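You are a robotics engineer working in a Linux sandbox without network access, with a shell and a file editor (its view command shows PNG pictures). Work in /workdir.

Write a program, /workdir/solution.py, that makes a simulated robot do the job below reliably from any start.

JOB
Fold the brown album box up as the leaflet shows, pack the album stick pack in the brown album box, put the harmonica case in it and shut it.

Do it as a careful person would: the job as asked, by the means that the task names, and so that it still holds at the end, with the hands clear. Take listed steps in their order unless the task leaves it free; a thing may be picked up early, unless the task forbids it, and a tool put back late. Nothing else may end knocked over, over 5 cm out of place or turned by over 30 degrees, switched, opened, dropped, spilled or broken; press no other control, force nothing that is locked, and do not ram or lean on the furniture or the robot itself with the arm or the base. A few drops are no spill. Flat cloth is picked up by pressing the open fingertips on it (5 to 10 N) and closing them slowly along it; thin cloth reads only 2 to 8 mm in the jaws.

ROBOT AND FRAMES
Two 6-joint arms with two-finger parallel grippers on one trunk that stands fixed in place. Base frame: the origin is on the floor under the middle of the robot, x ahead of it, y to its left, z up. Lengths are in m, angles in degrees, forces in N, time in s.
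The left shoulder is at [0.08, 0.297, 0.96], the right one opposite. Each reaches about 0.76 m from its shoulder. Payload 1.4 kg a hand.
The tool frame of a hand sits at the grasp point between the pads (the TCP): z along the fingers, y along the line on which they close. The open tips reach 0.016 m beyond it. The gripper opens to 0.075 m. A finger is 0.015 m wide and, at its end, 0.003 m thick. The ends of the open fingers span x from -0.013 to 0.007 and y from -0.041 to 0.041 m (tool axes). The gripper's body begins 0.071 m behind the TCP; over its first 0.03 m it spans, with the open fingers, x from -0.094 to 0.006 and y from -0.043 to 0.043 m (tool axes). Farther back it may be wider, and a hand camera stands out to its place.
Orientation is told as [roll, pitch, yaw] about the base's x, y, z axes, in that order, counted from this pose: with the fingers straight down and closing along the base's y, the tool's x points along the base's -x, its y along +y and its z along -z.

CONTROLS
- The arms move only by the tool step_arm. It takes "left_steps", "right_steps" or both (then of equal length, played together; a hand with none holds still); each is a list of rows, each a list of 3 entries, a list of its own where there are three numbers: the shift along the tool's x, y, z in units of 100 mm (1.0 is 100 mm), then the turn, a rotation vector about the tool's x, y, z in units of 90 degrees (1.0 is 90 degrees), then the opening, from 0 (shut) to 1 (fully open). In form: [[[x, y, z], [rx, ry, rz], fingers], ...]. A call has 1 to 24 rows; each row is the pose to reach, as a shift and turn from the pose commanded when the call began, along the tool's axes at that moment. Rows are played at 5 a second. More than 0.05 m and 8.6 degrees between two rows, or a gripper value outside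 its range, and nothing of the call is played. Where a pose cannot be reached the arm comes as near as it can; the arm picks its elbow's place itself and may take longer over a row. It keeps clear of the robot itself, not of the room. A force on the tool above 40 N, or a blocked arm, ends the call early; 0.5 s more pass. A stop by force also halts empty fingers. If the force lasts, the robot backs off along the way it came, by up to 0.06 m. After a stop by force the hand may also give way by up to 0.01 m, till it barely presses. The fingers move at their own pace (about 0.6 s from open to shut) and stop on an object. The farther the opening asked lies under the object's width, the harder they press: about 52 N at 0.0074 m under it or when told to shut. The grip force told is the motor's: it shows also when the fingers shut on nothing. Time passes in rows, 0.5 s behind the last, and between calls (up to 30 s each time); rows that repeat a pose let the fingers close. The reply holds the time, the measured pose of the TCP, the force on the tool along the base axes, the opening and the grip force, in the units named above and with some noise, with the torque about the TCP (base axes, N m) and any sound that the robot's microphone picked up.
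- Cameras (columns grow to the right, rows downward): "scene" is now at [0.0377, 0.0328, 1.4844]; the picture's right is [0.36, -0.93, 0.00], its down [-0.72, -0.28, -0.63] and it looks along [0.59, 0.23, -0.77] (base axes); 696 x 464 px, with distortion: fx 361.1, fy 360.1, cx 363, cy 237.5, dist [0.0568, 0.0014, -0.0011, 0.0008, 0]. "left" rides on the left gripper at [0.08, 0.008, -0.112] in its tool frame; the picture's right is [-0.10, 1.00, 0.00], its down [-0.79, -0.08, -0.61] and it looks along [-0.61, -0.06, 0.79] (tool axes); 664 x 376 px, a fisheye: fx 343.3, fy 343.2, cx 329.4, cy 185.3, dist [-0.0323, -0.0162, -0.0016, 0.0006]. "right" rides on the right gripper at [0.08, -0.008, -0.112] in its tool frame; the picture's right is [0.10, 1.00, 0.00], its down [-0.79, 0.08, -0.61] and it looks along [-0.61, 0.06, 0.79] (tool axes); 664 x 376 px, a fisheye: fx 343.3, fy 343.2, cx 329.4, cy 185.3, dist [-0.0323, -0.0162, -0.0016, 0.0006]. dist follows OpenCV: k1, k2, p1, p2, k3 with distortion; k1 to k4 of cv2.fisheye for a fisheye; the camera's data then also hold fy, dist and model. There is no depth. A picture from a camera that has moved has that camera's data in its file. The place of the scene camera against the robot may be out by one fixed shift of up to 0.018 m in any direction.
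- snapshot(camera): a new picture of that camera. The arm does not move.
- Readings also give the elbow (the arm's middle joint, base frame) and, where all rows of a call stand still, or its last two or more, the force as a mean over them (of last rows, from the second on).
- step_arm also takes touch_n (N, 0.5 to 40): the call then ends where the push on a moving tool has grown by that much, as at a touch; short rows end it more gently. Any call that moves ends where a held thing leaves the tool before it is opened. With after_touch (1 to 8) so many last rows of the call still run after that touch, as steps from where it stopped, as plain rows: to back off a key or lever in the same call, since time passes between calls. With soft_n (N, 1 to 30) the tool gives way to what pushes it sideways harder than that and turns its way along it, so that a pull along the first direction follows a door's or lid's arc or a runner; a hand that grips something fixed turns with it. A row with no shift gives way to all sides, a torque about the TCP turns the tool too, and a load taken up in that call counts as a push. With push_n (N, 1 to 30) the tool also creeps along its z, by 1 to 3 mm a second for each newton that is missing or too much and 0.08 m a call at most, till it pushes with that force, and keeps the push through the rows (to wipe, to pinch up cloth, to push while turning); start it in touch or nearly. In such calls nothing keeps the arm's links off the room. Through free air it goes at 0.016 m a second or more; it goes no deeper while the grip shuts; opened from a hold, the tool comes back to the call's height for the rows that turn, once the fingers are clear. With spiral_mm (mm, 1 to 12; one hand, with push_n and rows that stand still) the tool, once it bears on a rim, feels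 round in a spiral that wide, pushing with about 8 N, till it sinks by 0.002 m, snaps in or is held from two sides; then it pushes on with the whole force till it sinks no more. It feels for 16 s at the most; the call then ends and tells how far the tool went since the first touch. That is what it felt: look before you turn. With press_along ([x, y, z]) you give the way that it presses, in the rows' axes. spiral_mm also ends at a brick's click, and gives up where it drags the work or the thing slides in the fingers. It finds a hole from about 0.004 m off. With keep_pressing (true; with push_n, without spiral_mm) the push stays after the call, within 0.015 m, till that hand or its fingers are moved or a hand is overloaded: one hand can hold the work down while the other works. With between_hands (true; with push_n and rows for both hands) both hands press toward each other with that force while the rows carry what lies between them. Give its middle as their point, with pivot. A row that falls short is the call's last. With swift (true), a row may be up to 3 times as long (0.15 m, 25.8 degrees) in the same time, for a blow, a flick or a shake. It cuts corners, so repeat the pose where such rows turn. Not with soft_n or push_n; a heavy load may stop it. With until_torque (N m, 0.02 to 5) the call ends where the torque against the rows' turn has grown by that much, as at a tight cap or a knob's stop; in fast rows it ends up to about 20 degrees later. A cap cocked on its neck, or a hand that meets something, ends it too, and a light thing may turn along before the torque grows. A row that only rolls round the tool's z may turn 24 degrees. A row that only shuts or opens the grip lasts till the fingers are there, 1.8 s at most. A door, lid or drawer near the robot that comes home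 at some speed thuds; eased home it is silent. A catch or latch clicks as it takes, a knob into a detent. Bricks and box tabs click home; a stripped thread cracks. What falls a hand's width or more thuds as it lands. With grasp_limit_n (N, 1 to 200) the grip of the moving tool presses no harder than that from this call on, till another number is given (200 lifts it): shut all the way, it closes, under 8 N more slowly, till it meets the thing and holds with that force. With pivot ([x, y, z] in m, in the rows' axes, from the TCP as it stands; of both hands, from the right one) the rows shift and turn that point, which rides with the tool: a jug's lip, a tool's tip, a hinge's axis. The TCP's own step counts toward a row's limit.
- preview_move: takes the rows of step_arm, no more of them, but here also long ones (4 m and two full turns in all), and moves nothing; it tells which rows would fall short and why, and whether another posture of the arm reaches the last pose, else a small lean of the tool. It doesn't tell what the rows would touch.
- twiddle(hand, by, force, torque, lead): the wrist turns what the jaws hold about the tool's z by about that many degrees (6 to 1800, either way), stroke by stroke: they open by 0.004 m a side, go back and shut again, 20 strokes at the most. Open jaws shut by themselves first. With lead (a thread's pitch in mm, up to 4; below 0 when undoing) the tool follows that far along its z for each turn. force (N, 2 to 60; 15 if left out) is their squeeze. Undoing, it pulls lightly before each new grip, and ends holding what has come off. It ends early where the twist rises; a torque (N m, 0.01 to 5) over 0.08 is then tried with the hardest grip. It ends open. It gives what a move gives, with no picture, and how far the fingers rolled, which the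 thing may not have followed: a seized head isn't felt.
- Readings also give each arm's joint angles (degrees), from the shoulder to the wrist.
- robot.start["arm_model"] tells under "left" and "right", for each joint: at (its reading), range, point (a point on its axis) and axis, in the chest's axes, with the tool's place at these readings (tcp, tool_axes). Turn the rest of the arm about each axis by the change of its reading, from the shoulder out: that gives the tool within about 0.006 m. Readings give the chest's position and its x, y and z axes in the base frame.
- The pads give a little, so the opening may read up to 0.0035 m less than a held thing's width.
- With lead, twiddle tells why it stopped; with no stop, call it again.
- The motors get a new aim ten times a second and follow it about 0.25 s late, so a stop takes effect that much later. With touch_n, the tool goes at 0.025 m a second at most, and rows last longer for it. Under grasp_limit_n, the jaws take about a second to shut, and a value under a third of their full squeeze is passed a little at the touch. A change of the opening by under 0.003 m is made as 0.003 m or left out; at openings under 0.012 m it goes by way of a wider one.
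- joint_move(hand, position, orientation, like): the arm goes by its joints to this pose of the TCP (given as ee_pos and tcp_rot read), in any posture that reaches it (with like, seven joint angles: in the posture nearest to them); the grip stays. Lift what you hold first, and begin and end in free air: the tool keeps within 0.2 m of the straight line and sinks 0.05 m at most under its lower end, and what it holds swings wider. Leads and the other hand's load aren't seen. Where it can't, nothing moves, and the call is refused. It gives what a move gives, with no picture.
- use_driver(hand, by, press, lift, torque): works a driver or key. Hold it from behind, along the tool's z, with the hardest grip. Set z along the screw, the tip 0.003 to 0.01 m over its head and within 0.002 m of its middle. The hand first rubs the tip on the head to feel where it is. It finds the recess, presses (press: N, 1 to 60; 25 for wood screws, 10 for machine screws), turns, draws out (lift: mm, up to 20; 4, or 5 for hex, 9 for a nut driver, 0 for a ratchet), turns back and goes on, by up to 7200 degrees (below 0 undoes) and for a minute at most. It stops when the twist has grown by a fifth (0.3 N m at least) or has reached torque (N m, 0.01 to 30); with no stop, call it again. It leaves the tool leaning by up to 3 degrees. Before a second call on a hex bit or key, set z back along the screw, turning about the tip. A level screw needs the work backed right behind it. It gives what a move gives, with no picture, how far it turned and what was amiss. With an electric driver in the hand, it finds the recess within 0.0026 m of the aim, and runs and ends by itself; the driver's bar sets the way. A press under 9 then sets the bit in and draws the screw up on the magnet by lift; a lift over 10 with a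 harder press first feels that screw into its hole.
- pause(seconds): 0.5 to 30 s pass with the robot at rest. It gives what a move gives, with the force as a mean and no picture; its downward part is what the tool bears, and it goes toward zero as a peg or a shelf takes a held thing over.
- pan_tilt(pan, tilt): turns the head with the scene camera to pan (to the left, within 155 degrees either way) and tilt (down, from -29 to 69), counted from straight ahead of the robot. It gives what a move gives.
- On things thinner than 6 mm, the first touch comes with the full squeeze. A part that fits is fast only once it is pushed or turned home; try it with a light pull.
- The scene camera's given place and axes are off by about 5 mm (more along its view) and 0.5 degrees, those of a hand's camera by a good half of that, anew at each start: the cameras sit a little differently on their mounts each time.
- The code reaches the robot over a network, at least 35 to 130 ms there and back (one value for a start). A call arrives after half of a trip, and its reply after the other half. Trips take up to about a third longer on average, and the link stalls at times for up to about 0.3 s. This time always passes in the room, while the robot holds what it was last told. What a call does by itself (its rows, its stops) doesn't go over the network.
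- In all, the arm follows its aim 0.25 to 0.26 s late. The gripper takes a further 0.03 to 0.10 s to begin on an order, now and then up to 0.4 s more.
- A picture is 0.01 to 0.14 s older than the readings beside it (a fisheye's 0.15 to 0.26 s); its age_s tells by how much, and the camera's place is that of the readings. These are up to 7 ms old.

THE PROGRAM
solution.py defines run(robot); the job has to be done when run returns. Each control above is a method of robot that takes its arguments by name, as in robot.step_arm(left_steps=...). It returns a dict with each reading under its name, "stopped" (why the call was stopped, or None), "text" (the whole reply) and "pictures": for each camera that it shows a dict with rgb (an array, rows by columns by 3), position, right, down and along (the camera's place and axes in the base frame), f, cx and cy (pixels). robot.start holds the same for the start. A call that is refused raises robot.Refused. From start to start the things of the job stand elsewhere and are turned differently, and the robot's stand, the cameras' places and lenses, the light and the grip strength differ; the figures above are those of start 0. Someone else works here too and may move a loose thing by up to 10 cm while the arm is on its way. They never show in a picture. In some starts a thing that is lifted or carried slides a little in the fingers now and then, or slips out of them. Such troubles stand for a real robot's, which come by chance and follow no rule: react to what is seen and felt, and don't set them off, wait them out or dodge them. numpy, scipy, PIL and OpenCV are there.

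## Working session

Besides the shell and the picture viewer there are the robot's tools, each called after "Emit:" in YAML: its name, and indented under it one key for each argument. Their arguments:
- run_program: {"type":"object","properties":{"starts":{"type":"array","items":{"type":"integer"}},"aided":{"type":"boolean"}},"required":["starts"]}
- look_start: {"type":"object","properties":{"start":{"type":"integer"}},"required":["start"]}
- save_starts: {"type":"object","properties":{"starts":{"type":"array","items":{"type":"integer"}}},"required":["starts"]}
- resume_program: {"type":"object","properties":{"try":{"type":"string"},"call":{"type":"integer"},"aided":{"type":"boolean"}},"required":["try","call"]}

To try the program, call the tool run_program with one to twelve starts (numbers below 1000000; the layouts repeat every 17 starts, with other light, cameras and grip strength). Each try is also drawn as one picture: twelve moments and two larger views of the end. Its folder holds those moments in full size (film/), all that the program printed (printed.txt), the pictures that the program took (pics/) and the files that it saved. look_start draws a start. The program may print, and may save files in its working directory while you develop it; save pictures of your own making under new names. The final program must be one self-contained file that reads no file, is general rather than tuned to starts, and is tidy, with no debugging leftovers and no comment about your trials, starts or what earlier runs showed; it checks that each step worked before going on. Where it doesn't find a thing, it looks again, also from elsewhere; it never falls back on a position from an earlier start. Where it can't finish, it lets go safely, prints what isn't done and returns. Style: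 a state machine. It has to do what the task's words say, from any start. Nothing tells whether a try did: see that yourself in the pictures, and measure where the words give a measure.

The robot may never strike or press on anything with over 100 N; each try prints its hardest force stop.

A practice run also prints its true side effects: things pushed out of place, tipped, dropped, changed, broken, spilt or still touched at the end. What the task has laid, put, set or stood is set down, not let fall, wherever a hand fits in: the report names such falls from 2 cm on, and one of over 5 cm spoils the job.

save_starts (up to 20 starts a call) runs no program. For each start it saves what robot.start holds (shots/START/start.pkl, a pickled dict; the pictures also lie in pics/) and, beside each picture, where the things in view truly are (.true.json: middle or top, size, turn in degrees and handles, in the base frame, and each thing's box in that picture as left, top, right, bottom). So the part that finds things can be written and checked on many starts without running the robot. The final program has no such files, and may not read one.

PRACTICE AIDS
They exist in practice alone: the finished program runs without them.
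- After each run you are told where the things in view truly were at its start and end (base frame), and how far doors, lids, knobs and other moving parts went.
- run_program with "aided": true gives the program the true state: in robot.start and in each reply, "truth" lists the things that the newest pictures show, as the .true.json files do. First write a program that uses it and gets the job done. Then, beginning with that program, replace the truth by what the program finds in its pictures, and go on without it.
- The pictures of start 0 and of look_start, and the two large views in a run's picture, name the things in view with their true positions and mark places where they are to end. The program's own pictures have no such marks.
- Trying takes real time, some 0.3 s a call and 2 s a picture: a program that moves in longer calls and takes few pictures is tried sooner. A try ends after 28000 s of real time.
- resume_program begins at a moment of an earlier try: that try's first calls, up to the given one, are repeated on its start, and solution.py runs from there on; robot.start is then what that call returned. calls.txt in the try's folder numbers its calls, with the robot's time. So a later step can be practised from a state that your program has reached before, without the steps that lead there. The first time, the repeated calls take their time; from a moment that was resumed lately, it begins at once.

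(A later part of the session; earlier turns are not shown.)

Emit:
resume_program:
  try: "048_start8"
  call: 22
  aided: true

```text
start 8: the program ran to its end; ended at 44 s after 0 calls; force stops 0; side effects: none; picture: runs/049_start8/film.png
truly, at the start (base frame, m): brown album box middle [0.33, 0.163, 0.741], turned 22.0 degrees; album stick pack middle [0.495, -0.068, 0.749], turned -80.0 degrees; brown album box inside top [0.329, 0.164, 0.743], turned 22.0 degrees; harmonica case middle [0.593, 0.068, 0.751], turned -25.0 degrees; brown album box back wall middle [0.291, 0.262, 0.741], turned to -0.0 degrees (shut 90.0, open 0.0); brown album box right back ear middle [0.403, 0.305, 0.741], turned to 0.0 degrees (shut 90.0, open 0.0); brown album box lid middle [0.253, 0.355, 0.741], turned to 0.0 degrees (shut 90.0, open 0.0); brown album box left back ear middle [0.178, 0.217, 0.741], turned to 0.0 degrees (shut 90.0, open 0.0); brown album box right side middle [0.442, 0.207, 0.741], turned to 0.0 degrees (shut 90.0, open 0.0); brown album box right lid wing middle [0.355, 0.399, 0.741], turned to 0.0 degrees (shut 90.0, open 0.0); brown album box left side middle [0.217, 0.118, 0.741], turned to 0.0 degrees (shut 90.0, open 0.0); brown album box left lid wing middle [0.149, 0.318, 0.741], turned to 0.0 degrees (shut 90.0, open 0.0); brown album box front wall middle [0.369, 0.064, 0.741], turned to -0.0 degrees (shut 90.0, open 0.0); album box leaflet middle [0.53, 0.424, 0.873], turned -45.0 degrees; brown album box lid flap middle [0.218, 0.445, 0.741], turned to 0.0 degrees (shut 90.0, open 0.0); brown album box wall top middle [0.379, 0.038, 0.741], turned to -0.0 degrees (shut 90.0, open 0.0)
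truly, at the end (base frame, m): brown album box middle [0.33, 0.163, 0.741], turned 22.0 degrees; album stick pack middle [0.495, -0.068, 0.749], turned -80.0 degrees; brown album box inside top [0.329, 0.164, 0.743], turned 22.0 degrees; harmonica case middle [0.593, 0.068, 0.751], turned -25.0 degrees; brown album box front wall middle [0.369, 0.064, 0.741], turned to -0.0 degrees (shut 90.0, open 0.0); brown album box wall top middle [0.379, 0.038, 0.741], turned to -0.0 degrees (shut 90.0, open 0.0); brown album box left side middle [0.217, 0.118, 0.741], turned to 0.0 degrees (shut 90.0, open 0.0); brown album box left front ear middle [0.256, 0.018, 0.741], turned to -0.0 degrees (shut 90.0, open 0.0); brown album box inner wall middle [0.389, 0.012, 0.741], turned to 0.0 degrees (shut 90.0, open 0.0); brown album box back wall middle [0.291, 0.262, 0.741], turned to -0.0 degrees (shut 90.0, open 0.0); brown album box right side middle [0.442, 0.207, 0.741], turned to 0.0 degrees (shut 90.0, open 0.0); brown album box right front ear middle [0.482, 0.107, 0.741], turned to -0.0 degrees (shut 90.0, open 0.0); brown album box left back ear middle [0.178, 0.217, 0.741], turned to 0.0 degrees (shut 90.0, open 0.0); brown album box right back ear middle [0.403, 0.305, 0.741], turned to 0.0 degrees (shut 90.0, open 0.0); brown album box lid middle [0.253, 0.355, 0.741], turned to 0.0 degrees (shut 90.0, open 0.0); brown album box lid flap middle [0.218, 0.445, 0.741], turned to 0.0 degrees (shut 90.0, open 0.0)
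truly, parts that move: brown album box back wall turns from 90 (shut) to 0 (open) degrees: -0 at the start, -0 to -0 on the way, -0 at the end; brown album box right back ear turns from 90 (shut) to 0 (open) degrees: 0 at the start, 0 to 0 on the way, 0 at the end; brown album box lid turns from 90 (shut) to 0 (open) degrees: 0 at the start, 0 to 0 on the way, 0 at the end; brown album box left back ear turns from 90 (shut) to 0 (open) degrees: 0 at the start, 0 to 0 on the way, 0 at the end; brown album box right side turns from 90 (shut) to 0 (open) degrees: 0 at the start, 0 to 0 on the way, 0 at the end; brown album box right lid wing turns from 90 (shut) to 0 (open) degrees: 0 at the start, 0 to 0 on the way, 0 at the end; brown album box left side turns from 90 (shut) to 0 (open) degrees: 0 at the start, 0 to 0 on the way, 0 at the end; brown album box left lid wing turns from 90 (shut) to 0 (open) degrees: 0 at the start, 0 to 0 on the way, 0 at the end
exception
```

```bash
cd /workdir/runs; d=$(ls -d 0* | tail -1); grep -E "^ |##|Trace|Error" $d/log.txt | cut -c1-150
```

```text
Traceback (most recent call last):
  File "solution.py", line 2225, in run
    if not key: job = Job(robot); D['rig'] = job.rig; D['T'].update(things(robot.start.get('truth'))); job.work()
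                      ~~~^^^^^^^
  File "solution.py", line 1792, in __init__
    super().__init__(robot)
    ~~~~~~~~~~~~~~~~^^^^^^^
  File "solution.py", line 1629, in __init__
    self.rig = Rig(robot)
               ~~~^^^^^^^
  File "solution.py", line 943, in __init__
    self.belief = Belief(robot.start)
                  ~~~~~~^^^^^^^^^^^^^
  File "solution.py", line 433, in __init__
    picture, R = start["pictures"][hand], from_rpy(start[hand + "_tcp_rot"])
                 ~~~~~~~~~~~~~~~~~^^^^^^
KeyError: 'right'
```

```bash
cd /workdir/dev; ls ../runs/047_start15/ck* | head -3; python3 embed.py 047_15:22; sed -i 's/^Job.sides = sides/Job.sides = sides; wrap_state("sides")/' x1.py; ./mk.sh st.py x1.py
```

```text
../runs/047_start15/ck0022.bin
../runs/047_start15/ck0032.bin
../runs/047_start15/ck0040.bin
047_start15 22 19543
```

Emit:
resume_program:
  try: "047_start15"
  call: 22
  aided: true

```text
start 15: the program ran to its end; ended at 45 s after 0 calls; force stops 0; side effects: none; picture: runs/050_start15/film.png
truly, at the start (base frame, m): brown album box middle [0.42, 0.071, 0.741], turned 44.0 degrees; album stick pack middle [0.562, -0.223, 0.749], turned 72.0 degrees; brown album box inside top [0.419, 0.072, 0.743], turned 44.0 degrees; harmonica case middle [0.596, -0.094, 0.751], turned 129.0 degrees; brown album box left back ear middle [0.26, 0.062, 0.741], turned to 0.0 degrees (shut 90.0, open 0.0); brown album box left lid wing middle [0.194, 0.144, 0.741], turned to 0.0 degrees (shut 90.0, open 0.0); brown album box back wall middle [0.346, 0.147, 0.741], turned to -0.0 degrees (shut 90.0, open 0.0); brown album box left side middle [0.334, -0.014, 0.741], turned to 0.0 degrees (shut 90.0, open 0.0); brown album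 box lid middle [0.275, 0.219, 0.741], turned to 0.0 degrees (shut 90.0, open 0.0); brown album box lid flap middle [0.208, 0.288, 0.741], turned to 0.0 degrees (shut 90.0, open 0.0); brown album box left front ear middle [0.409, -0.09, 0.741], turned to -0.0 degrees (shut 90.0, open 0.0); brown album box right back ear middle [0.433, 0.231, 0.741], turned to 0.0 degrees (shut 90.0, open 0.0); brown album box right lid wing middle [0.352, 0.299, 0.741], turned to 0.0 degrees (shut 90.0, open 0.0); brown album box front wall middle [0.495, -0.005, 0.741], turned to -0.0 degrees (shut 90.0, open 0.0); brown album box right side middle [0.507, 0.156, 0.741], turned to 0.0 degrees (shut 90.0, open 0.0); brown album box wall top middle [0.514, -0.025, 0.741], turned to -0.0 degrees (shut 90.0, open 0.0)
truly, at the end (base frame, m): brown album box middle [0.42, 0.071, 0.741], turned 44.0 degrees; album stick pack middle [0.562, -0.223, 0.749], turned 72.0 degrees; brown album box inside top [0.419, 0.072, 0.743], turned 44.0 degrees; harmonica case middle [0.596, -0.094, 0.751], turned 129.0 degrees; brown album box front wall middle [0.495, -0.005, 0.741], turned to -0.0 degrees (shut 90.0, open 0.0); brown album box wall top middle [0.514, -0.025, 0.741], turned to -0.0 degrees (shut 90.0, open 0.0); brown album box left side middle [0.334, -0.014, 0.741], turned to 0.0 degrees (shut 90.0, open 0.0); brown album box inner wall middle [0.533, -0.044, 0.741], turned to 0.0 degrees (shut 90.0, open 0.0); brown album box right side middle [0.507, 0.156, 0.741], turned to 0.0 degrees (shut 90.0, open 0.0); brown album box left front ear middle [0.409, -0.09, 0.741], turned to -0.0 degrees (shut 90.0, open 0.0); brown album box back wall middle [0.346, 0.147, 0.741], turned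 to -0.0 degrees (shut 90.0, open 0.0); brown album box right front ear middle [0.582, 0.079, 0.741], turned to -0.0 degrees (shut 90.0, open 0.0); brown album box left back ear middle [0.26, 0.062, 0.741], turned to 0.0 degrees (shut 90.0, open 0.0); brown album box right back ear middle [0.433, 0.231, 0.741], turned to 0.0 degrees (shut 90.0, open 0.0); brown album box lid middle [0.275, 0.219, 0.741], turned to 0.0 degrees (shut 90.0, open 0.0); brown album box left lid wing middle [0.194, 0.144, 0.741], turned to 0.0 degrees (shut 90.0, open 0.0)
truly, parts that move: brown album box left back ear turns from 90 (shut) to 0 (open) degrees: 0 at the start, 0 to 0 on the way, 0 at the end; brown album box left lid wing turns from 90 (shut) to 0 (open) degrees: 0 at the start, 0 to 0 on the way, 0 at the end; brown album box back wall turns from 90 (shut) to 0 (open) degrees: -0 at the start, -0 to -0 on the way, -0 at the end; brown album box left side turns from 90 (shut) to 0 (open) degrees: 0 at the start, 0 to 0 on the way, 0 at the end; brown album box lid turns from 90 (shut) to 0 (open) degrees: 0 at the start, 0 to 0 on the way, 0 at the end; brown album box lid flap turns from 90 (shut) to 0 (open) degrees: 0 at the start, 0 to 0 on the way, 0 at the end; brown album box left front ear turns from 90 (shut) to 0 (open) degrees: -0 at the start, -0 to -0 on the way, -0 at the end; brown album box right back ear turns from 90 (shut) to 0 (open) degrees: 0 at the start, 0 to 0 on the way, 0 at the end
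exception
```

```bash
cd /workdir/runs; d=$(ls -d 0* | tail -1); grep -E "^ |##|Trace|Error" $d/log.txt | cut -c1-150
```

```text
Traceback (most recent call last):
  File "solution.py", line 2225, in run
    if not key: job = Job(robot); D['rig'] = job.rig; D['T'].update(things(robot.start.get('truth'))); job.work()
                      ~~~^^^^^^^
  File "solution.py", line 1792, in __init__
    super().__init__(robot)
    ~~~~~~~~~~~~~~~~^^^^^^^
  File "solution.py", line 1629, in __init__
    self.rig = Rig(robot)
               ~~~^^^^^^^
  File "solution.py", line 943, in __init__
    self.belief = Belief(robot.start)
                  ~~~~~~^^^^^^^^^^^^^
  File "solution.py", line 433, in __init__
    picture, R = start["pictures"][hand], from_rpy(start[hand + "_tcp_rot"])
                 ~~~~~~~~~~~~~~~~~^^^^^^
KeyError: 'right'
```

```bash
cd /workdir/dev; sed -n 20,24p ../runs/047_start15/calls.txt | cut -c1-120; cut -c1-50 st.py; python3 - <<'EOF'
import re
s=open('dbg.py').read()
s=s.replace("key = [k for k in CKS if abs(k[0] - robot.start['time']) < 0.15 and abs(k[1] - robot.start['left_ee_pos'][0]) < 0.001]",
"key = sorted(CKS, key=lambda k: abs(k[0] - robot.start['time']) + 300 * abs(k[1] - robot.start['left_ee_pos'][0])) if robot.start['time'] > 1 else []\n    if key: P('resumed', key[0], robot.start['time'], robot.start['left_ee_pos'][0])")
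open('dbg.py','w').write(s)
EOF
./mk.sh st.py x1.py
```

```text
20 42.3 s snapshot
21 45.1 s step_arm
22 45.3 s snapshot
23 48.0 s step_arm
24 48.1 s snapshot
CKS[(45.1, 0.4347)] = b'eJztfXk8Vd0Xt8xJkiRUooREKY
```

Emit:
resume_program:
  try: "047_start15"
  call: 22
  aided: true

```text
start 15: the program ran to its end; ended at 109 s after 51 calls; force stops 0; side effects: none; picture: runs/051_start15/film.png
truly, at the start (base frame, m): brown album box middle [0.42, 0.071, 0.741], turned 44.0 degrees; album stick pack middle [0.562, -0.223, 0.749], turned 72.0 degrees; brown album box inside top [0.419, 0.072, 0.743], turned 44.0 degrees; harmonica case middle [0.596, -0.094, 0.751], turned 129.0 degrees; brown album box left back ear middle [0.26, 0.062, 0.741], turned to 0.0 degrees (shut 90.0, open 0.0); brown album box left lid wing middle [0.194, 0.144, 0.741], turned to 0.0 degrees (shut 90.0, open 0.0); brown album box back wall middle [0.346, 0.147, 0.741], turned to -0.0 degrees (shut 90.0, open 0.0); brown album box left side middle [0.334, -0.014, 0.741], turned to 0.0 degrees (shut 90.0, open 0.0); brown album box lid middle [0.275, 0.219, 0.741], turned to 0.0 degrees (shut 90.0, open 0.0); brown album box lid flap middle [0.208, 0.288, 0.741], turned to 0.0 degrees (shut 90.0, open 0.0); brown album box left front ear middle [0.409, -0.09, 0.741], turned to -0.0 degrees (shut 90.0, open 0.0); brown album box right back ear middle [0.433, 0.231, 0.741], turned to 0.0 degrees (shut 90.0, open 0.0); brown album box right lid wing middle [0.352, 0.299, 0.741], turned to 0.0 degrees (shut 90.0, open 0.0); brown album box front wall middle [0.495, -0.005, 0.741], turned to -0.0 degrees (shut 90.0, open 0.0); brown album box right side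 middle [0.507, 0.156, 0.741], turned to 0.0 degrees (shut 90.0, open 0.0); brown album box wall top middle [0.514, -0.025, 0.741], turned to -0.0 degrees (shut 90.0, open 0.0)
truly, at the end (base frame, m): brown album box middle [0.404, 0.093, 0.741], turned 45.0 degrees; album stick pack middle [0.562, -0.223, 0.749], turned 72.0 degrees; brown album box inside top [0.402, 0.094, 0.743], turned 45.0 degrees; harmonica case middle [0.596, -0.094, 0.751], turned 129.0 degrees; brown album box front wall middle [0.479, 0.017, 0.742], turned to 0.0 degrees (shut 90.0, open 0.0); brown album box wall top middle [0.498, -0.002, 0.742], turned to -0.0 degrees (shut 90.0, open 0.0); brown album box right side middle [0.489, 0.178, 0.742], turned to 0.2 degrees (shut 90.0, open 0.0); brown album box left side middle [0.318, 0.007, 0.742], turned to 0.1 degrees (shut 90.0, open 0.0); brown album box back wall middle [0.329, 0.168, 0.742], turned to 0.0 degrees (shut 90.0, open 0.0); brown album box inner wall middle [0.518, -0.022, 0.742], turned to -0.0 degrees (shut 90.0, open 0.0); brown album box right front ear middle [0.565, 0.102, 0.742], turned to 0.0 degrees (shut 90.0, open 0.0); brown album box left front ear middle [0.394, -0.069, 0.742], turned to 0.0 degrees (shut 90.0, open 0.0); brown album box right back ear middle [0.415, 0.253, 0.742], turned to 0.1 degrees (shut 90.0, open 0.0); brown album box left back ear middle [0.243, 0.082, 0.742], turned to 0.2 degrees (shut 90.0, open 0.0); brown album box lid middle [0.257, 0.239, 0.742], turned to -0.0 degrees (shut 90.0, open 0.0); brown album box right lid wing middle [0.333, 0.32, 0.742], turned to 0.1 degrees (shut 90.0, open 0.0)
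truly, parts that move: brown album box left back ear turns from 90 (shut) to 0 (open) degrees: 0 at the start, 0 to 0.2 on the way, 0.2 at the end; brown album box left lid wing turns from 90 (shut) to 0 (open) degrees: 0 at the start, 0 to 0 on the way, 0 at the end; brown album box back wall turns from 90 (shut) to 0 (open) degrees: -0 at the start, -0 to -0 on the way, 0 at the end; brown album box left side turns from 90 (shut) to 0 (open) degrees: 0 at the start, 0 to 0.1 on the way, 0.1 at the end; brown album box lid turns from 90 (shut) to 0 (open) degrees: 0 at the start, 0 to 0 on the way, -0 at the end; brown album box lid flap turns from 90 (shut) to 0 (open) degrees: 0 at the start, 0 to 0 on the way, 0 at the end; brown album box left front ear turns from 90 (shut) to 0 (open) degrees: -0 at the start, -0 to -0 on the way, 0 at the end; brown album box right back ear turns from 90 (shut) to 0 (open) degrees: 0 at the start, 0 to 0.2 on the way, 0.1 at the end
```

```bash
cd /workdir/runs; d=$(ls -d 0* | tail -1); grep -E "^ |##|Trace|Error|resum" $d/log.txt | cut -c1-150
```

```text
resumed (45.1, 0.4347) 45.3 0.4349
    F [0.4 0.2 0.7] [-0.2  0.6  0.1] w 75.0 g 0.1
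    F [-1.3  0.5  8.3] [-1.7 -1.5 -0.3] w 75.0 g 0.0
    F [-1.3  0.7  8.3] [-1.8 -1.4  0.2] w 69.8 g 0.0
    F [-1.1 -0.1  6.6] [-1.4 -0.6 -0.1] w 63.8 g 0.0
    F [-0.3 -0.1  8.6] [ 0.4  0.7 -0.2] w 58.3 g 1.6
    F [-0.2  0.4 13.8] [-3.5 -2.8  0. ] w 74.7 g 0.1
    F [-1.6  1.7 13.3] [-3.4 -2.4  0. ] w 69.8 g 0.1
    F [-0.3  0.9 12.9] [-0.7  0.3 -0.4] w 64.3 g 3.2
    F [ 0.  -1.5 13.6] [-0.1  0.3 -0.2] w 59.0 g 4.3
    F [-1.1  1.5 22.4] [-6.4 -4.6  0.5] w 74.5 g 0.0
    F [-0.8  1.6 21. ] [-2.3 -0.9 -0.4] w 70.5 g 5.1
    F [-1.6 -0.2 20. ] [-1.6 -0.3 -0.1] w 65.3 g 4.5
    F [-1.6 -0.6 22. ] [-1.6 -0.1  0.2] w 60.0 g 8.4
## back corner
    F [ 0.3  0.5 10.6] [ 2.4  2.8 -0.1] w 60.0 g 0.2
        5.5 box -238.2 F -3.7 5.7
        8.6 box -236.8 F -5.2 6.2
        21.4 box -228.3 F -5.4 4.5
        21.6 box -228.3 F 1.3 6.3
        20.4 box -228.3 F 2.7 9.4
        20.2 box -228.3 F 4.7 9.7
        19.1 box -228.3 F 8.2 12.1
## shut flat
    F [ 1.7 -1.  11.5] [-0.1  0.9 -0.2] w 0.0 g 36.3
        5.2 box -229.0 F -3.9 6.8
        8.6 box -228.3 F -4.0 6.4
        20.8 box -219.1 F -5.4 6.6
        21.1 box -218.4 F 1.6 6.1
        19.3 box -218.4 F 2.3 9.5
        18.8 box -218.4 F 4.8 10.1
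        18.1 box -218.4 F 5.4 10.3
## lean
    F [ 0.2 -0.8  9.9] [-0.2  0.1 -0.2] w 0.0 g 35.7
        1.4 box -220.5 F -3.3 8.6
        5.7 box -217.7 F -5.7 6.1
        16.8 box -209.8 F -5.2 7.9
        16.7 box -209.1 F 3.2 9.3
        14.9 box -209.1 F 5.2 10.2
        14.2 box -209.1 F 5.2 10.1
        7.3 box -214.1 F 5.9 9.5
```

```bash
cd /workdir/dev; grep -h STOP ../runs/047_start15/log.txt | head -1 >/dev/null; grep -o "passed its limit.*" ../runs/047_start15/printed.txt ../runs/047_start15/calls.txt | head -2; cat > x1.py <<'EOF'
OPT.update(mirror=True, save=False)
def lift(self, arm, angle, press, inward, slip, spin, parts):
    reach = self.edge(angle)[0]
    arm.glide(self.toe((reach + 7, 45), -4.5, WIDE), self.toe((reach + 7, 5), -4.5, WIDE))
    arm.glide(self.toe((reach + 7, -1.5), -4.5, WIDE, press=2.5),
              self.toe((reach - 2, -1.5), -4.5, WIDE, press=2, inward=1), speed=0.02)
    now = self.measure(arm, WIDE / 2)[0]
    self.origin = self.origin + self.out * min(0, now - reach) / 1000
    depth = WIDE - max(now, reach)
    x, z = self.edge(np.arange(angle, 75.0)) + [[depth + 3], [-1.5]]
    overlap = max(0.0, z[0] + 3)
    spans = np.sqrt(x * x + z * z - overlap ** 2)
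    tilts = (np.arctan2(z, x) - np.arctan2(overlap, spans)) / RAD
    arm.glide(self.heel(depth, -3.5, WIDE, press=3, twist=0.12), self.heel(depth, -2.3, WIDE, press=press, twist=0.15))
    arm.glide(self.heel(depth, -2.3, spans[0], press=press, twist=0.15, inward=inward, squeeze=6), dwell=1)
    r = arm.rig.reply; P('    F', np.array(r[arm.hand + '_contact_force']), np.array(r[arm.hand + '_wrist_torque']) @ self.axis)
    def pose(t): return self.heel(depth, t, np.interp(t, tilts, spans), press=press, inward=inward, squeeze=np.interp(t, (-2.3, 8, 26), (6, 6 + slip, 8 + slip)))
    for part, s in parts:
        arm.glide(*[pose(t) for t in part], spin=s)
    t = part[-1]
    arm.glide(self.heel(depth, t, WIDE, press=6), dwell=2, grasp_limit_n=200)
    arm.glide(self.heel(depth, 0, WIDE, press=1), self.heel(depth, 0, WIDE, 45))
def sides(self, attempt):
    slow = (((0, 2), 5), ((5,), 10), ((8,), 10), ((12,), 10), ((18,), 15), ((26,), 15))
    V = [(22, 4, 5, 10, slow), (26, 6, 5, 10, slow), (22, 4, 5, 10, (((0, 2, 5, 8, 12, 18, 26), 10),)), (26, 6, 5, 10, (((0, 2, 5, 8, 12, 18, 26), 10),)),(26, 6, 5, 10, (((0, 2, 5, 8, 12, 18, 26), 10),))]
    for crease in ('side L', 'side R', 'wing L', 'wing R', 'flap'):
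        rating, hand, way = self.steps[crease][0].best(self.site, [self.belief.box])
        if rating < 2: continue
        v = V.pop(0); P('##', crease, hand, way, v[:3])
        arm = self.call_on(hand); stroke = self.get_ready(arm, Folder, way)
        lift(stroke, arm, 0, *v); self.touched(**{crease: (0, 10, 45)}); self.get_ready(arm, Folder, way)
    raise SystemExit
Job.sides = sides; wrap_state("sides")
EOF
./mk.sh st.py x1.py
```

```text
(no output)
```

Emit:
resume_program:
  try: "047_start15"
  call: 22
  aided: true

```text
start 15: the program ran to its end; ended at 111 s after 43 calls; force stops 1, the hardest at 40 N; side effects: none; picture: runs/052_start15/film.png
truly, at the start (base frame, m): brown album box middle [0.42, 0.071, 0.741], turned 44.0 degrees; album stick pack middle [0.562, -0.223, 0.749], turned 72.0 degrees; brown album box inside top [0.419, 0.072, 0.743], turned 44.0 degrees; harmonica case middle [0.596, -0.094, 0.751], turned 129.0 degrees; brown album box left back ear middle [0.26, 0.062, 0.741], turned to 0.0 degrees (shut 90.0, open 0.0); brown album box left lid wing middle [0.194, 0.144, 0.741], turned to 0.0 degrees (shut 90.0, open 0.0); brown album box back wall middle [0.346, 0.147, 0.741], turned to -0.0 degrees (shut 90.0, open 0.0); brown album box left side middle [0.334, -0.014, 0.741], turned to 0.0 degrees (shut 90.0, open 0.0); brown album box lid middle [0.275, 0.219, 0.741], turned to 0.0 degrees (shut 90.0, open 0.0); brown album box lid flap middle [0.208, 0.288, 0.741], turned to 0.0 degrees (shut 90.0, open 0.0); brown album box left front ear middle [0.409, -0.09, 0.741], turned to -0.0 degrees (shut 90.0, open 0.0); brown album box right back ear middle [0.433, 0.231, 0.741], turned to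 0.0 degrees (shut 90.0, open 0.0); brown album box right lid wing middle [0.352, 0.299, 0.741], turned to 0.0 degrees (shut 90.0, open 0.0); brown album box front wall middle [0.495, -0.005, 0.741], turned to -0.0 degrees (shut 90.0, open 0.0); brown album box right side middle [0.507, 0.156, 0.741], turned to 0.0 degrees (shut 90.0, open 0.0); brown album box wall top middle [0.514, -0.025, 0.741], turned to -0.0 degrees (shut 90.0, open 0.0)
truly, at the end (base frame, m): brown album box middle [0.422, 0.075, 0.742], turned 44.0 degrees; album stick pack middle [0.562, -0.223, 0.749], turned 72.0 degrees; brown album box inside top [0.421, 0.076, 0.743], turned 44.0 degrees; harmonica case middle [0.596, -0.094, 0.751], turned 129.0 degrees; brown album box right lid wing middle [0.355, 0.303, 0.742], turned to 1.5 degrees (shut 90.0, open 0.0); brown album box lid middle [0.278, 0.223, 0.741], turned to 0.1 degrees (shut 90.0, open 0.0); brown album box lid flap middle [0.211, 0.293, 0.742], turned to 0.2 degrees (shut 90.0, open 0.0); brown album box right back ear middle [0.435, 0.234, 0.747], turned to 0.2 degrees (shut 90.0, open 0.0); brown album box back wall middle [0.348, 0.151, 0.742], turned to -0.1 degrees (shut 90.0, open 0.0); brown album box left lid wing middle [0.196, 0.149, 0.742], turned to 0.0 degrees (shut 90.0, open 0.0); brown album box right side middle [0.509, 0.158, 0.747], turned to 12.6 degrees (shut 90.0, open 0.0); brown album box left back ear middle [0.262, 0.066, 0.742], turned to 0.0 degrees (shut 90.0, open 0.0); album box leaflet middle [0.565, 0.318, 0.873], turned -45.0 degrees; brown album box left side middle [0.335, -0.01, 0.742], turned to 1.2 degrees (shut 90.0, open 0.0); brown album box right front ear middle [0.583, 0.081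, 0.747], turned to 0.0 degrees (shut 90.0, open 0.0); brown album box front wall middle [0.496, -0.002, 0.742], turned to 0.0 degrees (shut 90.0, open 0.0)
truly, parts that move: brown album box left back ear turns from 90 (shut) to 0 (open) degrees: 0 at the start, 0 to 0.1 on the way, 0 at the end; brown album box left lid wing turns from 90 (shut) to 0 (open) degrees: 0 at the start, 0 to 0 on the way, 0 at the end; brown album box back wall turns from 90 (shut) to 0 (open) degrees: -0 at the start, -0.1 to 0.1 on the way, -0.1 at the end; brown album box left side turns from 90 (shut) to 0 (open) degrees: 0 at the start, 0 to 3.2 on the way, 1.2 at the end; brown album box lid turns from 90 (shut) to 0 (open) degrees: 0 at the start, -0.1 to 0.1 on the way, 0.1 at the end; brown album box lid flap turns from 90 (shut) to 0 (open) degrees: 0 at the start, 0 to 0.2 on the way, 0.2 at the end; brown album box left front ear turns from 90 (shut) to 0 (open) degrees: -0 at the start, -0 to -0 on the way, 0 at the end; brown album box right back ear turns from 90 (shut) to 0 (open) degrees: 0 at the start, 0 to 0.2 on the way, 0.2 at the end
```

```bash
cd /workdir/runs; d=$(ls -d 0* | tail -1); grep -v travel $d/log.txt | cut -c1-150
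```

```text
resumed (45.1, 0.4347) 45.3 0.4349
== sides 0 call 22 t=45 
## side L left ('side L', 0, -1, 0) (22, 4, 5)
24 LOOK l ok 0.96 dbox[-3.9 -0.8 -0.3]
25 lift L B(-20,9) A(54,4) th-5 w75
26 lift L B(-23,3) A(52,-2) th-4 w75
27 lift L B(-24,0) A(51,-3) th-2 w75
28 lift L B(-24,3) A(46,-1) th-3 w70 box(421,74,44) STOP stopped in row 1 (left hand): the force on the tool passed its limit at 40 N (th
    F [ 1.  -0.9  0. ] -0.021097078367582095
29 lift L B(-22,-1) A(46,1) th2 w67 sL=3
30 lift L B(-21,-0) A(45,5) th5 w66 sL=1
31 lift L B(-21,-0) A(41,8) th8 w63
32 lift L B(-22,0) A(40,13) th12 w63
33 lift L B(-22,0) A(36,19) th18 w61
34 lift L B(-20,1) A(31,26) th26 w57
35 lift L B(-21,2) A(45,36) th28 w75
36 lift L B(-20,40) A(55,42) th1 w75
38 LOOK l ok 0.95 dbox[-3.5 -0.3 -0.7] sL=2/1
## side R left ('side R', 0, 1, -10) (26, 6, 5)
40 LOOK l ok 0.89 dbox[-2.5  0.9 -0.4]
41 lift L B(-24,5) A(51,-3) th-6 w75
42 lift L B(-24,4) A(51,-3) th-5 w75
43 lift L B(-28,-2) A(46,-5) th-2 w74
44 lift L B(-27,-3) A(44,-5) th-2 w72 g7
    F [ 1.6  3.7 28. ] -0.10712666083769215
45 lift L B(-24,-2) A(46,-2) th0 w70 g5 sR=4
46 lift L B(-24,-2) A(45,2) th4 w70 g14 sR=8
47 lift L B(-22,-2) A(45,6) th7 w68 g16 sR=12
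48 lift L B(-21,-2) A(45,11) th11 w67 g14 sR=17
49 lift L B(-18,-1) A(43,18) th17 w64 g10 sR=26
50 lift L B(-14,0) A(39,27) th27 w60 g8 sR=37
51 lift L B(-16,1) A(50,35) th27 w74 sR=13
52 lift L B(-20,36) A(54,35) th-1 w74
54 LOOK l ok 0.91 dbox[-2.2  0.7 -0.7] sR=13/13
## wing R left ('wing R', -15, 1, 10) (22, 4, 5)
56 LOOK l ok 0.91 dbox[-2.5  0.5 -0.2]
57 lift L B(-29,5) A(45,-3) th-6 w74
58 lift L B(-29,2) A(45,-2) th-4 w75
59 lift L B(-30,-0) A(44,-2) th-2 w74
60 lift L B(-30,-0) A(40,-3) th-2 w70 g7
    F [ 3.   2.3 26.6] -0.15279822906640242
61 lift L B(-27,2) A(22,26) th26 w55 wR=2
62 lift L B(-28,1) A(38,35) th27 w74
63 lift L B(-32,33) A(42,32) th-1 w74
65 LOOK l ok 0.91 dbox[-3.2 -0.6 -0.3] wR=2/2
EXIT
```

```bash
cd /workdir/dev; sed -i 's|np.linalg.norm(goal.push - last.push) / 25, 0.01)|np.linalg.norm(goal.push - last.push) / 14, 0.01)|' src/40_arm.py; cat > x1.py <<'EOF'
OPT.update(mirror=True, save=False)
def lift(self, arm, angle, press, inward, limit, spin):
    reach = self.edge(angle)[0]
    arm.glide(self.toe((reach + 7, 45), -4.5, WIDE), self.toe((reach + 7, 5), -4.5, WIDE))
    arm.glide(self.toe((reach + 7, -1.5), -4.5, WIDE, press=2.5),
              self.toe((reach - 2, -1.5), -4.5, WIDE, press=2, inward=1), speed=0.02)
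    now = self.measure(arm, WIDE / 2)[0]
    self.origin = self.origin + self.out * min(0, now - reach) / 1000
    depth = WIDE - max(now, reach)
    x, z = self.edge(np.arange(angle, 75.0)) + [[depth + 3], [-1.5]]
    overlap = max(0.0, z[0] + 3)
    spans = np.sqrt(x * x + z * z - overlap ** 2)
    tilts = (np.arctan2(z, x) - np.arctan2(overlap, spans)) / RAD
    def pose(t, **k): return self.heel(depth, t, np.interp(t, tilts, spans), press=press, inward=inward, squeeze=np.interp(t, (-2.3, 8, 26), (11, 13, 14)), **k)
    arm.glide(self.heel(depth, -3.5, WIDE, press=3, twist=0.12), self.heel(depth, -2.3, WIDE, press=press, inward=inward, twist=0.15))
    arm.glide(pose(-2.3, twist=0.15), dwell=2, grasp_limit_n=limit)
    arm.glide(pose(1.5), spin=5)
    arm.glide(pose(6), pose(10), spin=spin)
    arm.glide(pose(15), pose(20), pose(25), pose(30), spin=25)
    arm.glide(self.heel(depth, 30, WIDE, press=6), grasp_limit_n=200)
    arm.glide(self.heel(depth, 0, WIDE, press=1), self.heel(depth, 0, WIDE, 45))
def sides(self, attempt):
    for crease in ('side L', 'side R', 'wing L', 'wing R', 'flap'):
        rating, hand, way = self.steps[crease][0].best(self.site, [self.belief.box])
        if rating < 4: continue
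        P('##', crease, hand, way)
        arm = self.call_on(hand); stroke = self.get_ready(arm, Folder, way)
        lift(stroke, arm, 0, 25, 5, 21, 15); self.touched(**{crease: (0, 10, 45)}); self.get_ready(arm, Folder, way)
    raise SystemExit
Job.sides = sides; wrap_state("sides")
EOF
./mk.sh x1.py
cat > last <<'EOF'
#!/bin/bash
# last [grep -E pattern]: logs of the newest run number
cd /workdir/runs; n=${R:-$(ls -d [0-9]* | tail -1 | cut -d_ -f1)}
for d in ${n}_*; do echo "#### $d"; grep -vE '^[0-9]+ travel [LR] w[0-9]+( g[0-9]+)?$' $d/log.txt | sed -n "/${FROM:-.}/,\$p" | grep -E "${1:-.}" | cut -c1-${W:-150} | head -${N:-200}; done
EOF
chmod +x last
```

```text
(no output)
```

Emit:
run_program:
  starts: [15,13,10]
  aided: true

```text
start 15: the program ran to its end; ended at 111 s after 61 calls; force stops 0; side effects: none; picture: runs/053_start15/film.png
truly, at the start (base frame, m): brown album box middle [0.42, 0.071, 0.741], turned 44.0 degrees; album stick pack middle [0.562, -0.223, 0.749], turned 72.0 degrees; brown album box inside top [0.419, 0.072, 0.743], turned 44.0 degrees; harmonica case middle [0.596, -0.094, 0.751], turned 129.0 degrees; brown album box left back ear middle [0.26, 0.062, 0.741], turned to 0.0 degrees (shut 90.0, open 0.0); brown album box left lid wing middle [0.194, 0.144, 0.741], turned to 0.0 degrees (shut 90.0, open 0.0); brown album box back wall middle [0.346, 0.147, 0.741], turned to -0.0 degrees (shut 90.0, open 0.0); brown album box left side middle [0.334, -0.014, 0.741], turned to 0.0 degrees (shut 90.0, open 0.0); brown album box lid middle [0.275, 0.219, 0.741], turned to 0.0 degrees (shut 90.0, open 0.0); brown album box lid flap middle [0.208, 0.288, 0.741], turned to 0.0 degrees (shut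 90.0, open 0.0); brown album box left front ear middle [0.409, -0.09, 0.741], turned to -0.0 degrees (shut 90.0, open 0.0); brown album box right back ear middle [0.433, 0.231, 0.741], turned to 0.0 degrees (shut 90.0, open 0.0); brown album box right lid wing middle [0.352, 0.299, 0.741], turned to 0.0 degrees (shut 90.0, open 0.0); brown album box front wall middle [0.495, -0.005, 0.741], turned to -0.0 degrees (shut 90.0, open 0.0); brown album box right side middle [0.507, 0.156, 0.741], turned to 0.0 degrees (shut 90.0, open 0.0); brown album box wall top middle [0.514, -0.025, 0.741], turned to -0.0 degrees (shut 90.0, open 0.0)
truly, at the end (base frame, m): brown album box middle [0.422, 0.073, 0.742], turned 44.0 degrees; album stick pack middle [0.562, -0.223, 0.749], turned 72.0 degrees; brown album box inside top [0.421, 0.075, 0.743], turned 44.0 degrees; harmonica case middle [0.596, -0.094, 0.751], turned 129.0 degrees; brown album box right lid wing middle [0.354, 0.301, 0.742], turned to 0.8 degrees (shut 90.0, open 0.0); brown album box lid middle [0.277, 0.222, 0.741], turned to 0.1 degrees (shut 90.0, open 0.0); brown album box lid flap middle [0.21, 0.291, 0.742], turned to 0.2 degrees (shut 90.0, open 0.0); brown album box right back ear middle [0.434, 0.233, 0.748], turned to 0.1 degrees (shut 90.0, open 0.0); brown album box back wall middle [0.348, 0.149, 0.742], turned to -0.1 degrees (shut 90.0, open 0.0); brown album box left lid wing middle [0.196, 0.146, 0.742], turned to 0.0 degrees (shut 90.0, open 0.0); brown album box left back ear middle [0.262, 0.065, 0.749], turned to 0.1 degrees (shut 90.0, open 0.0); album box leaflet middle [0.565, 0.318, 0.873], turned -45.0 degrees; brown album box right side middle [0.508, 0.157, 0.748], turned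 to 15.0 degrees (shut 90.0, open 0.0); brown album box left side middle [0.336, -0.011, 0.749], turned to 17.4 degrees (shut 90.0, open 0.0); brown album box right front ear middle [0.583, 0.08, 0.748], turned to 0.2 degrees (shut 90.0, open 0.0); brown album box front wall middle [0.496, -0.003, 0.742], turned to 0.4 degrees (shut 90.0, open 0.0)
truly, parts that move: brown album box left back ear turns from 90 (shut) to 0 (open) degrees: 0 at the start, 0 to 0.1 on the way, 0.1 at the end; brown album box left lid wing turns from 90 (shut) to 0 (open) degrees: 0 at the start, 0 to 0 on the way, 0 at the end; brown album box back wall turns from 90 (shut) to 0 (open) degrees: -0 at the start, -0.1 to 0.2 on the way, -0.1 at the end; brown album box left side turns from 90 (shut) to 0 (open) degrees: 0 at the start, 0 to 17.4 on the way, 17.4 at the end; brown album box lid turns from 90 (shut) to 0 (open) degrees: 0 at the start, -0.2 to 0.1 on the way, 0.1 at the end; brown album box lid flap turns from 90 (shut) to 0 (open) degrees: 0 at the start, 0 to 0.2 on the way, 0.2 at the end; brown album box left front ear turns from 90 (shut) to 0 (open) degrees: -0 at the start, -0 to -0 on the way, 0 at the end; brown album box right back ear turns from 90 (shut) to 0 (open) degrees: 0 at the start, 0 to 0.1 on the way, 0.1 at the end

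start 13: the program ran to its end; ended at 84 s after 48 calls; force stops 0; side effects: none; picture: runs/053_start13/film.png
truly, at the start (base frame, m): brown album box middle [0.414, 0.234, 0.741], turned 37.0 degrees; album stick pack middle [0.547, 0.004, 0.749], turned 61.0 degrees; brown album box inside top [0.413, 0.235, 0.743], turned 37.0 degrees; harmonica case middle [0.652, 0.072, 0.751], turned -22.0 degrees; brown album box back wall middle [0.35, 0.318, 0.741], turned to -0.0 degrees (shut 90.0, open 0.0); brown album box left back ear middle [0.254, 0.244, 0.741], turned to 0.0 degrees (shut 90.0, open 0.0); brown album box left side middle [0.318, 0.16, 0.741], turned to 0.0 degrees (shut 90.0, open 0.0); brown album box lid middle [0.289, 0.399, 0.741], turned to 0.0 degrees (shut 90.0, open 0.0); brown album box left lid wing middle [0.199, 0.334, 0.741], turned to 0.0 degrees (shut 90.0, open 0.0); brown album box right back ear middle [0.446, 0.391, 0.741], turned to 0.0 degrees (shut 90.0, open 0.0); brown album box right side middle [0.511, 0.307, 0.741], turned to 0.0 degrees (shut 90.0, open 0.0); brown album box right lid wing middle [0.375, 0.468, 0.741], turned to 0.0 degrees (shut 90.0, open 0.0); brown album box front wall middle [0.479, 0.149, 0.741], turned to -0.0 degrees (shut 90.0, open 0.0); brown album box left front ear middle [0.383, 0.075, 0.741], turned to -0.0 degrees (shut 90.0, open 0.0); brown album box lid flap middle [0.23, 0.475, 0.741], turned to 0.0 degrees (shut 90.0, open 0.0); brown album box wall top middle [0.496, 0.127, 0.741], turned to -0.0 degrees (shut 90.0, open 0.0)
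truly, at the end (base frame, m): brown album box middle [0.408, 0.232, 0.741], turned 37.0 degrees; album stick pack middle [0.547, 0.004, 0.749], turned 61.0 degrees; brown album box inside top [0.407, 0.233, 0.743], turned 37.0 degrees; harmonica case middle [0.652, 0.072, 0.751], turned -22.0 degrees; brown album box right side middle [0.504, 0.305, 0.748], turned to 16.0 degrees (shut 90.0, open 0.0); brown album box right front ear middle [0.569, 0.219, 0.748], turned to 0.0 degrees (shut 90.0, open 0.0); brown album box front wall middle [0.472, 0.147, 0.742], turned to 0.2 degrees (shut 90.0, open 0.0); brown album box right back ear middle [0.44, 0.389, 0.748], turned to 0.0 degrees (shut 90.0, open 0.0); brown album box wall top middle [0.489, 0.125, 0.742], turned to -0.0 degrees (shut 90.0, open 0.0); brown album box back wall middle [0.344, 0.317, 0.741], turned to -0.0 degrees (shut 90.0, open 0.0); brown album box inner wall middle [0.506, 0.103, 0.742], turned to -0.0 degrees (shut 90.0, open 0.0); album box leaflet middle [0.565, 0.46, 0.873], turned -45.0 degrees; brown album box left side middle [0.313, 0.16, 0.749], turned to 18.8 degrees (shut 90.0, open 0.0); brown album box left front ear middle [0.377, 0.074, 0.749], turned to 0.0 degrees (shut 90.0, open 0.0); brown album box left back ear middle [0.249, 0.244, 0.749], turned to 0.0 degrees (shut 90.0, open 0.0); brown album box right lid wing middle [0.37, 0.467, 0.742], turned to 0.0 degrees (shut 90.0, open 0.0)
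truly, parts that move: brown album box back wall turns from 90 (shut) to 0 (open) degrees: -0 at the start, -0 to 0.2 on the way, -0 at the end; brown album box left back ear turns from 90 (shut) to 0 (open) degrees: 0 at the start, 0 to 0.1 on the way, 0 at the end; brown album box left side turns from 90 (shut) to 0 (open) degrees: 0 at the start, 0 to 45.2 on the way, 18.8 at the end; brown album box lid turns from 90 (shut) to 0 (open) degrees: 0 at the start, -0.3 to 0 on the way, 0 at the end; brown album box left lid wing turns from 90 (shut) to 0 (open) degrees: 0 at the start, 0 to 0 on the way, 0 at the end; brown album box right back ear turns from 90 (shut) to 0 (open) degrees: 0 at the start, 0 to 0 on the way, 0 at the end; brown album box right side turns from 90 (shut) to 0 (open) degrees: 0 at the start, 0 to 16.9 on the way, 16 at the end; brown album box right lid wing turns from 90 (shut) to 0 (open) degrees: 0 at the start, 0 to 0 on the way, 0 at the end

start 10: the program ran to its end; ended at 3 s after 1 calls; force stops 0; side effects: none; picture: runs/053_start10/film.png
truly, at the start (base frame, m): brown album box middle [0.396, 0.147, 0.741], turned 2.0 degrees; album stick pack middle [0.41, -0.117, 0.749], turned -62.0 degrees; brown album box inside top [0.396, 0.149, 0.743], turned 2.0 degrees; harmonica case middle [0.539, -0.065, 0.751], turned 98.0 degrees; brown album box back wall middle [0.393, 0.253, 0.741], turned to -0.0 degrees (shut 90.0, open 0.0); brown album box left side middle [0.275, 0.144, 0.741], turned to 0.0 degrees (shut 90.0, open 0.0); brown album box left back ear middle [0.272, 0.249, 0.741], turned to 0.0 degrees (shut 90.0, open 0.0); brown album box front wall middle [0.399, 0.041, 0.741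], turned to -0.0 degrees (shut 90.0, open 0.0); brown album box lid middle [0.39, 0.354, 0.741], turned to 0.0 degrees (shut 90.0, open 0.0); brown album box left front ear middle [0.278, 0.036, 0.741], turned to -0.0 degrees (shut 90.0, open 0.0); brown album box left lid wing middle [0.279, 0.354, 0.741], turned to 0.0 degrees (shut 90.0, open 0.0); brown album box right side middle [0.517, 0.15, 0.741], turned to 0.0 degrees (shut 90.0, open 0.0); brown album box right back ear middle [0.514, 0.256, 0.741], turned to 0.0 degrees (shut 90.0, open 0.0); brown album box wall top middle [0.4, 0.013, 0.741], turned to -0.0 degrees (shut 90.0, open 0.0); brown album box inner wall middle [0.401, -0.015, 0.741], turned to 0.0 degrees (shut 90.0, open 0.0); brown album box right lid wing middle [0.501, 0.36, 0.741], turned to 0.0 degrees (shut 90.0, open 0.0)
truly, at the end (base frame, m): brown album box middle [0.396, 0.147, 0.741], turned 2.0 degrees; album stick pack middle [0.41, -0.117, 0.749], turned -62.0 degrees; brown album box inside top [0.396, 0.149, 0.743], turned 2.0 degrees; harmonica case middle [0.539, -0.065, 0.751], turned 98.0 degrees; brown album box left lid wing middle [0.279, 0.354, 0.741], turned to 0.0 degrees (shut 90.0, open 0.0); brown album box lid flap middle [0.388, 0.451, 0.741], turned to 0.0 degrees (shut 90.0, open 0.0); brown album box lid middle [0.39, 0.354, 0.741], turned to 0.0 degrees (shut 90.0, open 0.0); brown album box left back ear middle [0.272, 0.249, 0.741], turned to 0.0 degrees (shut 90.0, open 0.0); brown album box back wall middle [0.393, 0.253, 0.741], turned to -0.0 degrees (shut 90.0, open 0.0); cooler power button middle [0.639, -0.463, 0.76], slid to -0.0 (shut 0.0, open 0.001); brown album box right lid wing middle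 [0.501, 0.36, 0.741], turned to 0.0 degrees (shut 90.0, open 0.0)
truly, parts that move: brown album box back wall turns from 90 (shut) to 0 (open) degrees: -0 at the start, -0 to -0 on the way, -0 at the end; brown album box left side turns from 90 (shut) to 0 (open) degrees: 0 at the start, 0 to 0 on the way, 0 at the end; brown album box left back ear turns from 90 (shut) to 0 (open) degrees: 0 at the start, 0 to 0 on the way, 0 at the end; brown album box front wall turns from 90 (shut) to 0 (open) degrees: -0 at the start, -0 to -0 on the way, -0 at the end; brown album box lid turns from 90 (shut) to 0 (open) degrees: 0 at the start, 0 to 0 on the way, 0 at the end; brown album box left front ear turns from 90 (shut) to 0 (open) degrees: -0 at the start, -0 to -0 on the way, -0 at the end; brown album box left lid wing turns from 90 (shut) to 0 (open) degrees: 0 at the start, 0 to 0 on the way, 0 at the end; brown album box right side turns from 90 (shut) to 0 (open) degrees: 0 at the start, 0 to 0 on the way, 0 at the end
exception
```

```bash
cd /workdir/dev; FROM="== sides" ./last '##| g[0-9]|STOP|!|LOOK.*[LRp]=' 
```

```text
#### 053_start10
#### 053_start13
## side L left ('side L', 0, -1, 0)
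28 lift L B(-24,-2) A(48,-4) th-2 w72 g18
29 lift L B(-24,-2) A(48,-0) th1 w72 g18 sL=5
30 lift L B(-23,-1) A(47,11) th9 w71 g18 sL=17
31 lift L B(-19,1) A(34,33) th31 w62 g10 sL=45
35 LOOK l ok 0.96 dbox[-4.9  3.7 -0.4] sL=18/19
## side R left ('side R', 25, 1, -20)
41 lift L B(-25,-4) A(45,-7) th-2 w71 g17
42 lift L B(-26,-5) A(44,-4) th1 w71 g17 sR=5
43 lift L B(-25,-5) A(44,6) th9 w69 g16 sR=17
44 lift L B(-19,3) A(29,30) th30 w55 box(413,234,38) STOP stopped in row 4 (left hand): the arm was blocked (hand on something outside); t
48 LOOK l ok 0.98 dbox[-3.4  3.5  0.1] sR=17/16
#### 053_start15
## side L left ('side L', 0, -1, 0)
28 lift L B(-29,-0) A(45,-3) th-2 w74 g21
29 lift L B(-26,-0) A(47,1) th1 w74 g19 sL=4
30 lift L B(-26,-0) A(47,11) th9 w73 g19 sL=16
35 LOOK l ok 0.96 dbox[-3.8 -0.  -0.6] sL=16/17
## side R left ('side R', 0, 1, -10)
41 lift L B(-26,-1) A(44,-4) th-2 w70 g19
42 lift L B(-24,-2) A(46,-1) th1 w70 g18 sR=4
43 lift L B(-23,-2) A(45,9) th9 w69 g17 sR=16
44 lift L B(-13,1) A(36,30) th31 w57 g6 sR=40
48 LOOK l ok 0.97 dbox[-2.3  1.5 -0.4] sR=15/15
## wing R left ('wing R', -15, 1, 10)
54 lift L B(-27,1) A(40,-1) th-1 w68 g15
55 lift L B(-27,0) A(40,2) th1 w67 g14 wR=5
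61 LOOK l ok 0.91 dbox[-2.8  0.5 -0.1] wR=2/1
```

```bash
cd /workdir/dev; sed -i "s/for k, t in T.items() if 'now' in t}/for k, t in T.items() if k in TN}/" dbg.py; cat > x2.py <<'EOF'
def run(robot):
    job = Job(robot); D['rig'] = rig = job.rig; L, Rr = job.arms['left'], job.arms['right']; rng = np.random.default_rng(1); out = []
    job.park(Rr)
    for k in range(14):
        head = rng.uniform(-110, 90); Rl = rot(EY * rng.uniform(-20, 10)) @ rot(EX * rng.uniform(-20, 20)) @ facing(head)
        pose = Pose((rng.uniform(.36, .44), rng.uniform(0.05, 0.2), 0.88), Rl, rng.choice([0, 0, 0.06]))
        if joint_room('left', pose.tcp, pose.R) < 6: continue
        job.travel(L, pose); p0, R0 = Rr.command
        for j in range(60):
            R = rot(EY * rng.uniform(-30, 15)) @ rot(EX * rng.uniform(-15, 35)) @ facing(rng.uniform(-80, 150))
            goal = L.command[0] + rng.uniform(-1, 1, 3) * (0.04, 0.02, 0) + EZ * rng.uniform(-0.03, 0.08); start = goal + (*polar(0.26, rng.uniform(-140, -70)), 0)
            if min(joint_room('right', goal, R), joint_room('right', start, R)) < 6: continue
            rows = [[((p - p0) @ R0 * 10).tolist(), (rotvec(R0.T @ R) / 90).tolist(), 1.0] for p in (start, goal)]
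            try: t = robot.preview_move(right_steps=rows)['text']
            except robot.Refused as e: t = 'refused ' + str(e)
            out.append((L.command, L.read(), L.width, start, goal, R, t))
    pickle.dump(out, open('prev.pkl', 'wb'))
    for o in out[:4]: P(o[-1])
    P(len(out))
EOF
./mk.sh x2.py
```

```text
(no output)
```

Emit:
run_program:
  starts: [10]

```text
start 10: the program ran to its end; ended at 70 s after 271 calls; force stops 0; side effects: none; picture: runs/054_start10/film.png
truly, at the start (base frame, m): brown album box middle [0.396, 0.147, 0.741], turned 2.0 degrees; album stick pack middle [0.41, -0.117, 0.749], turned -62.0 degrees; brown album box inside top [0.396, 0.149, 0.743], turned 2.0 degrees; harmonica case middle [0.539, -0.065, 0.751], turned 98.0 degrees; brown album box back wall middle [0.393, 0.253, 0.741], turned to -0.0 degrees (shut 90.0, open 0.0); brown album box left side middle [0.275, 0.144, 0.741], turned to 0.0 degrees (shut 90.0, open 0.0); brown album box left back ear middle [0.272, 0.249, 0.741], turned to 0.0 degrees (shut 90.0, open 0.0); brown album box front wall middle [0.399, 0.041, 0.741], turned to -0.0 degrees (shut 90.0, open 0.0); brown album box lid middle [0.39, 0.354, 0.741], turned to 0.0 degrees (shut 90.0, open 0.0); brown album box left front ear middle [0.278, 0.036, 0.741], turned to -0.0 degrees (shut 90.0, open 0.0); brown album box left lid wing middle [0.279, 0.354, 0.741], turned to 0.0 degrees (shut 90.0, open 0.0); brown album box right side middle [0.517, 0.15, 0.741], turned to 0.0 degrees (shut 90.0, open 0.0); brown album box right back ear middle [0.514, 0.256, 0.741], turned to 0.0 degrees (shut 90.0, open 0.0); brown album box wall top middle [0.4, 0.013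, 0.741], turned to -0.0 degrees (shut 90.0, open 0.0); brown album box inner wall middle [0.401, -0.015, 0.741], turned to 0.0 degrees (shut 90.0, open 0.0); brown album box right lid wing middle [0.501, 0.36, 0.741], turned to 0.0 degrees (shut 90.0, open 0.0)
truly, at the end (base frame, m): brown album box middle [0.396, 0.147, 0.741], turned 2.0 degrees; album stick pack middle [0.41, -0.117, 0.749], turned -62.0 degrees; brown album box inside top [0.396, 0.149, 0.743], turned 2.0 degrees; harmonica case middle [0.539, -0.065, 0.751], turned 98.0 degrees; brown album box back wall middle [0.393, 0.253, 0.741], turned to -0.0 degrees (shut 90.0, open 0.0); brown album box left side middle [0.275, 0.144, 0.741], turned to 0.0 degrees (shut 90.0, open 0.0); brown album box right side middle [0.517, 0.15, 0.741], turned to 0.0 degrees (shut 90.0, open 0.0); brown album box left back ear middle [0.272, 0.249, 0.741], turned to 0.0 degrees (shut 90.0, open 0.0); brown album box right back ear middle [0.514, 0.256, 0.741], turned to 0.0 degrees (shut 90.0, open 0.0); brown album box front wall middle [0.399, 0.041, 0.741], turned to -0.0 degrees (shut 90.0, open 0.0); brown album box wall top middle [0.4, 0.013, 0.741], turned to -0.0 degrees (shut 90.0, open 0.0); brown album box lid middle [0.39, 0.354, 0.741], turned to 0.0 degrees (shut 90.0, open 0.0); brown album box left front ear middle [0.278, 0.036, 0.741], turned to -0.0 degrees (shut 90.0, open 0.0); brown album box right front ear middle [0.52, 0.043, 0.741], turned to -0.0 degrees (shut 90.0, open 0.0); brown album box inner wall middle [0.401, -0.015, 0.741], turned to 0.0 degrees (shut 90.0, open 0.0); brown album box left lid wing middle [0.279, 0.354, 0.741], turned to 0.0 degrees (shut 90.0, open 0.0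)
truly, parts that move: brown album box back wall turns from 90 (shut) to 0 (open) degrees: -0 at the start, -0 to -0 on the way, -0 at the end; brown album box left side turns from 90 (shut) to 0 (open) degrees: 0 at the start, 0 to 0 on the way, 0 at the end; brown album box left back ear turns from 90 (shut) to 0 (open) degrees: 0 at the start, 0 to 0 on the way, 0 at the end; brown album box front wall turns from 90 (shut) to 0 (open) degrees: -0 at the start, -0 to -0 on the way, -0 at the end; brown album box lid turns from 90 (shut) to 0 (open) degrees: 0 at the start, 0 to 0 on the way, 0 at the end; brown album box left front ear turns from 90 (shut) to 0 (open) degrees: -0 at the start, -0 to -0 on the way, -0 at the end; brown album box left lid wing turns from 90 (shut) to 0 (open) degrees: 0 at the start, 0 to 0 on the way, 0 at the end; brown album box right side turns from 90 (shut) to 0 (open) degrees: 0 at the start, 0 to 0 on the way, 0 at the end
```

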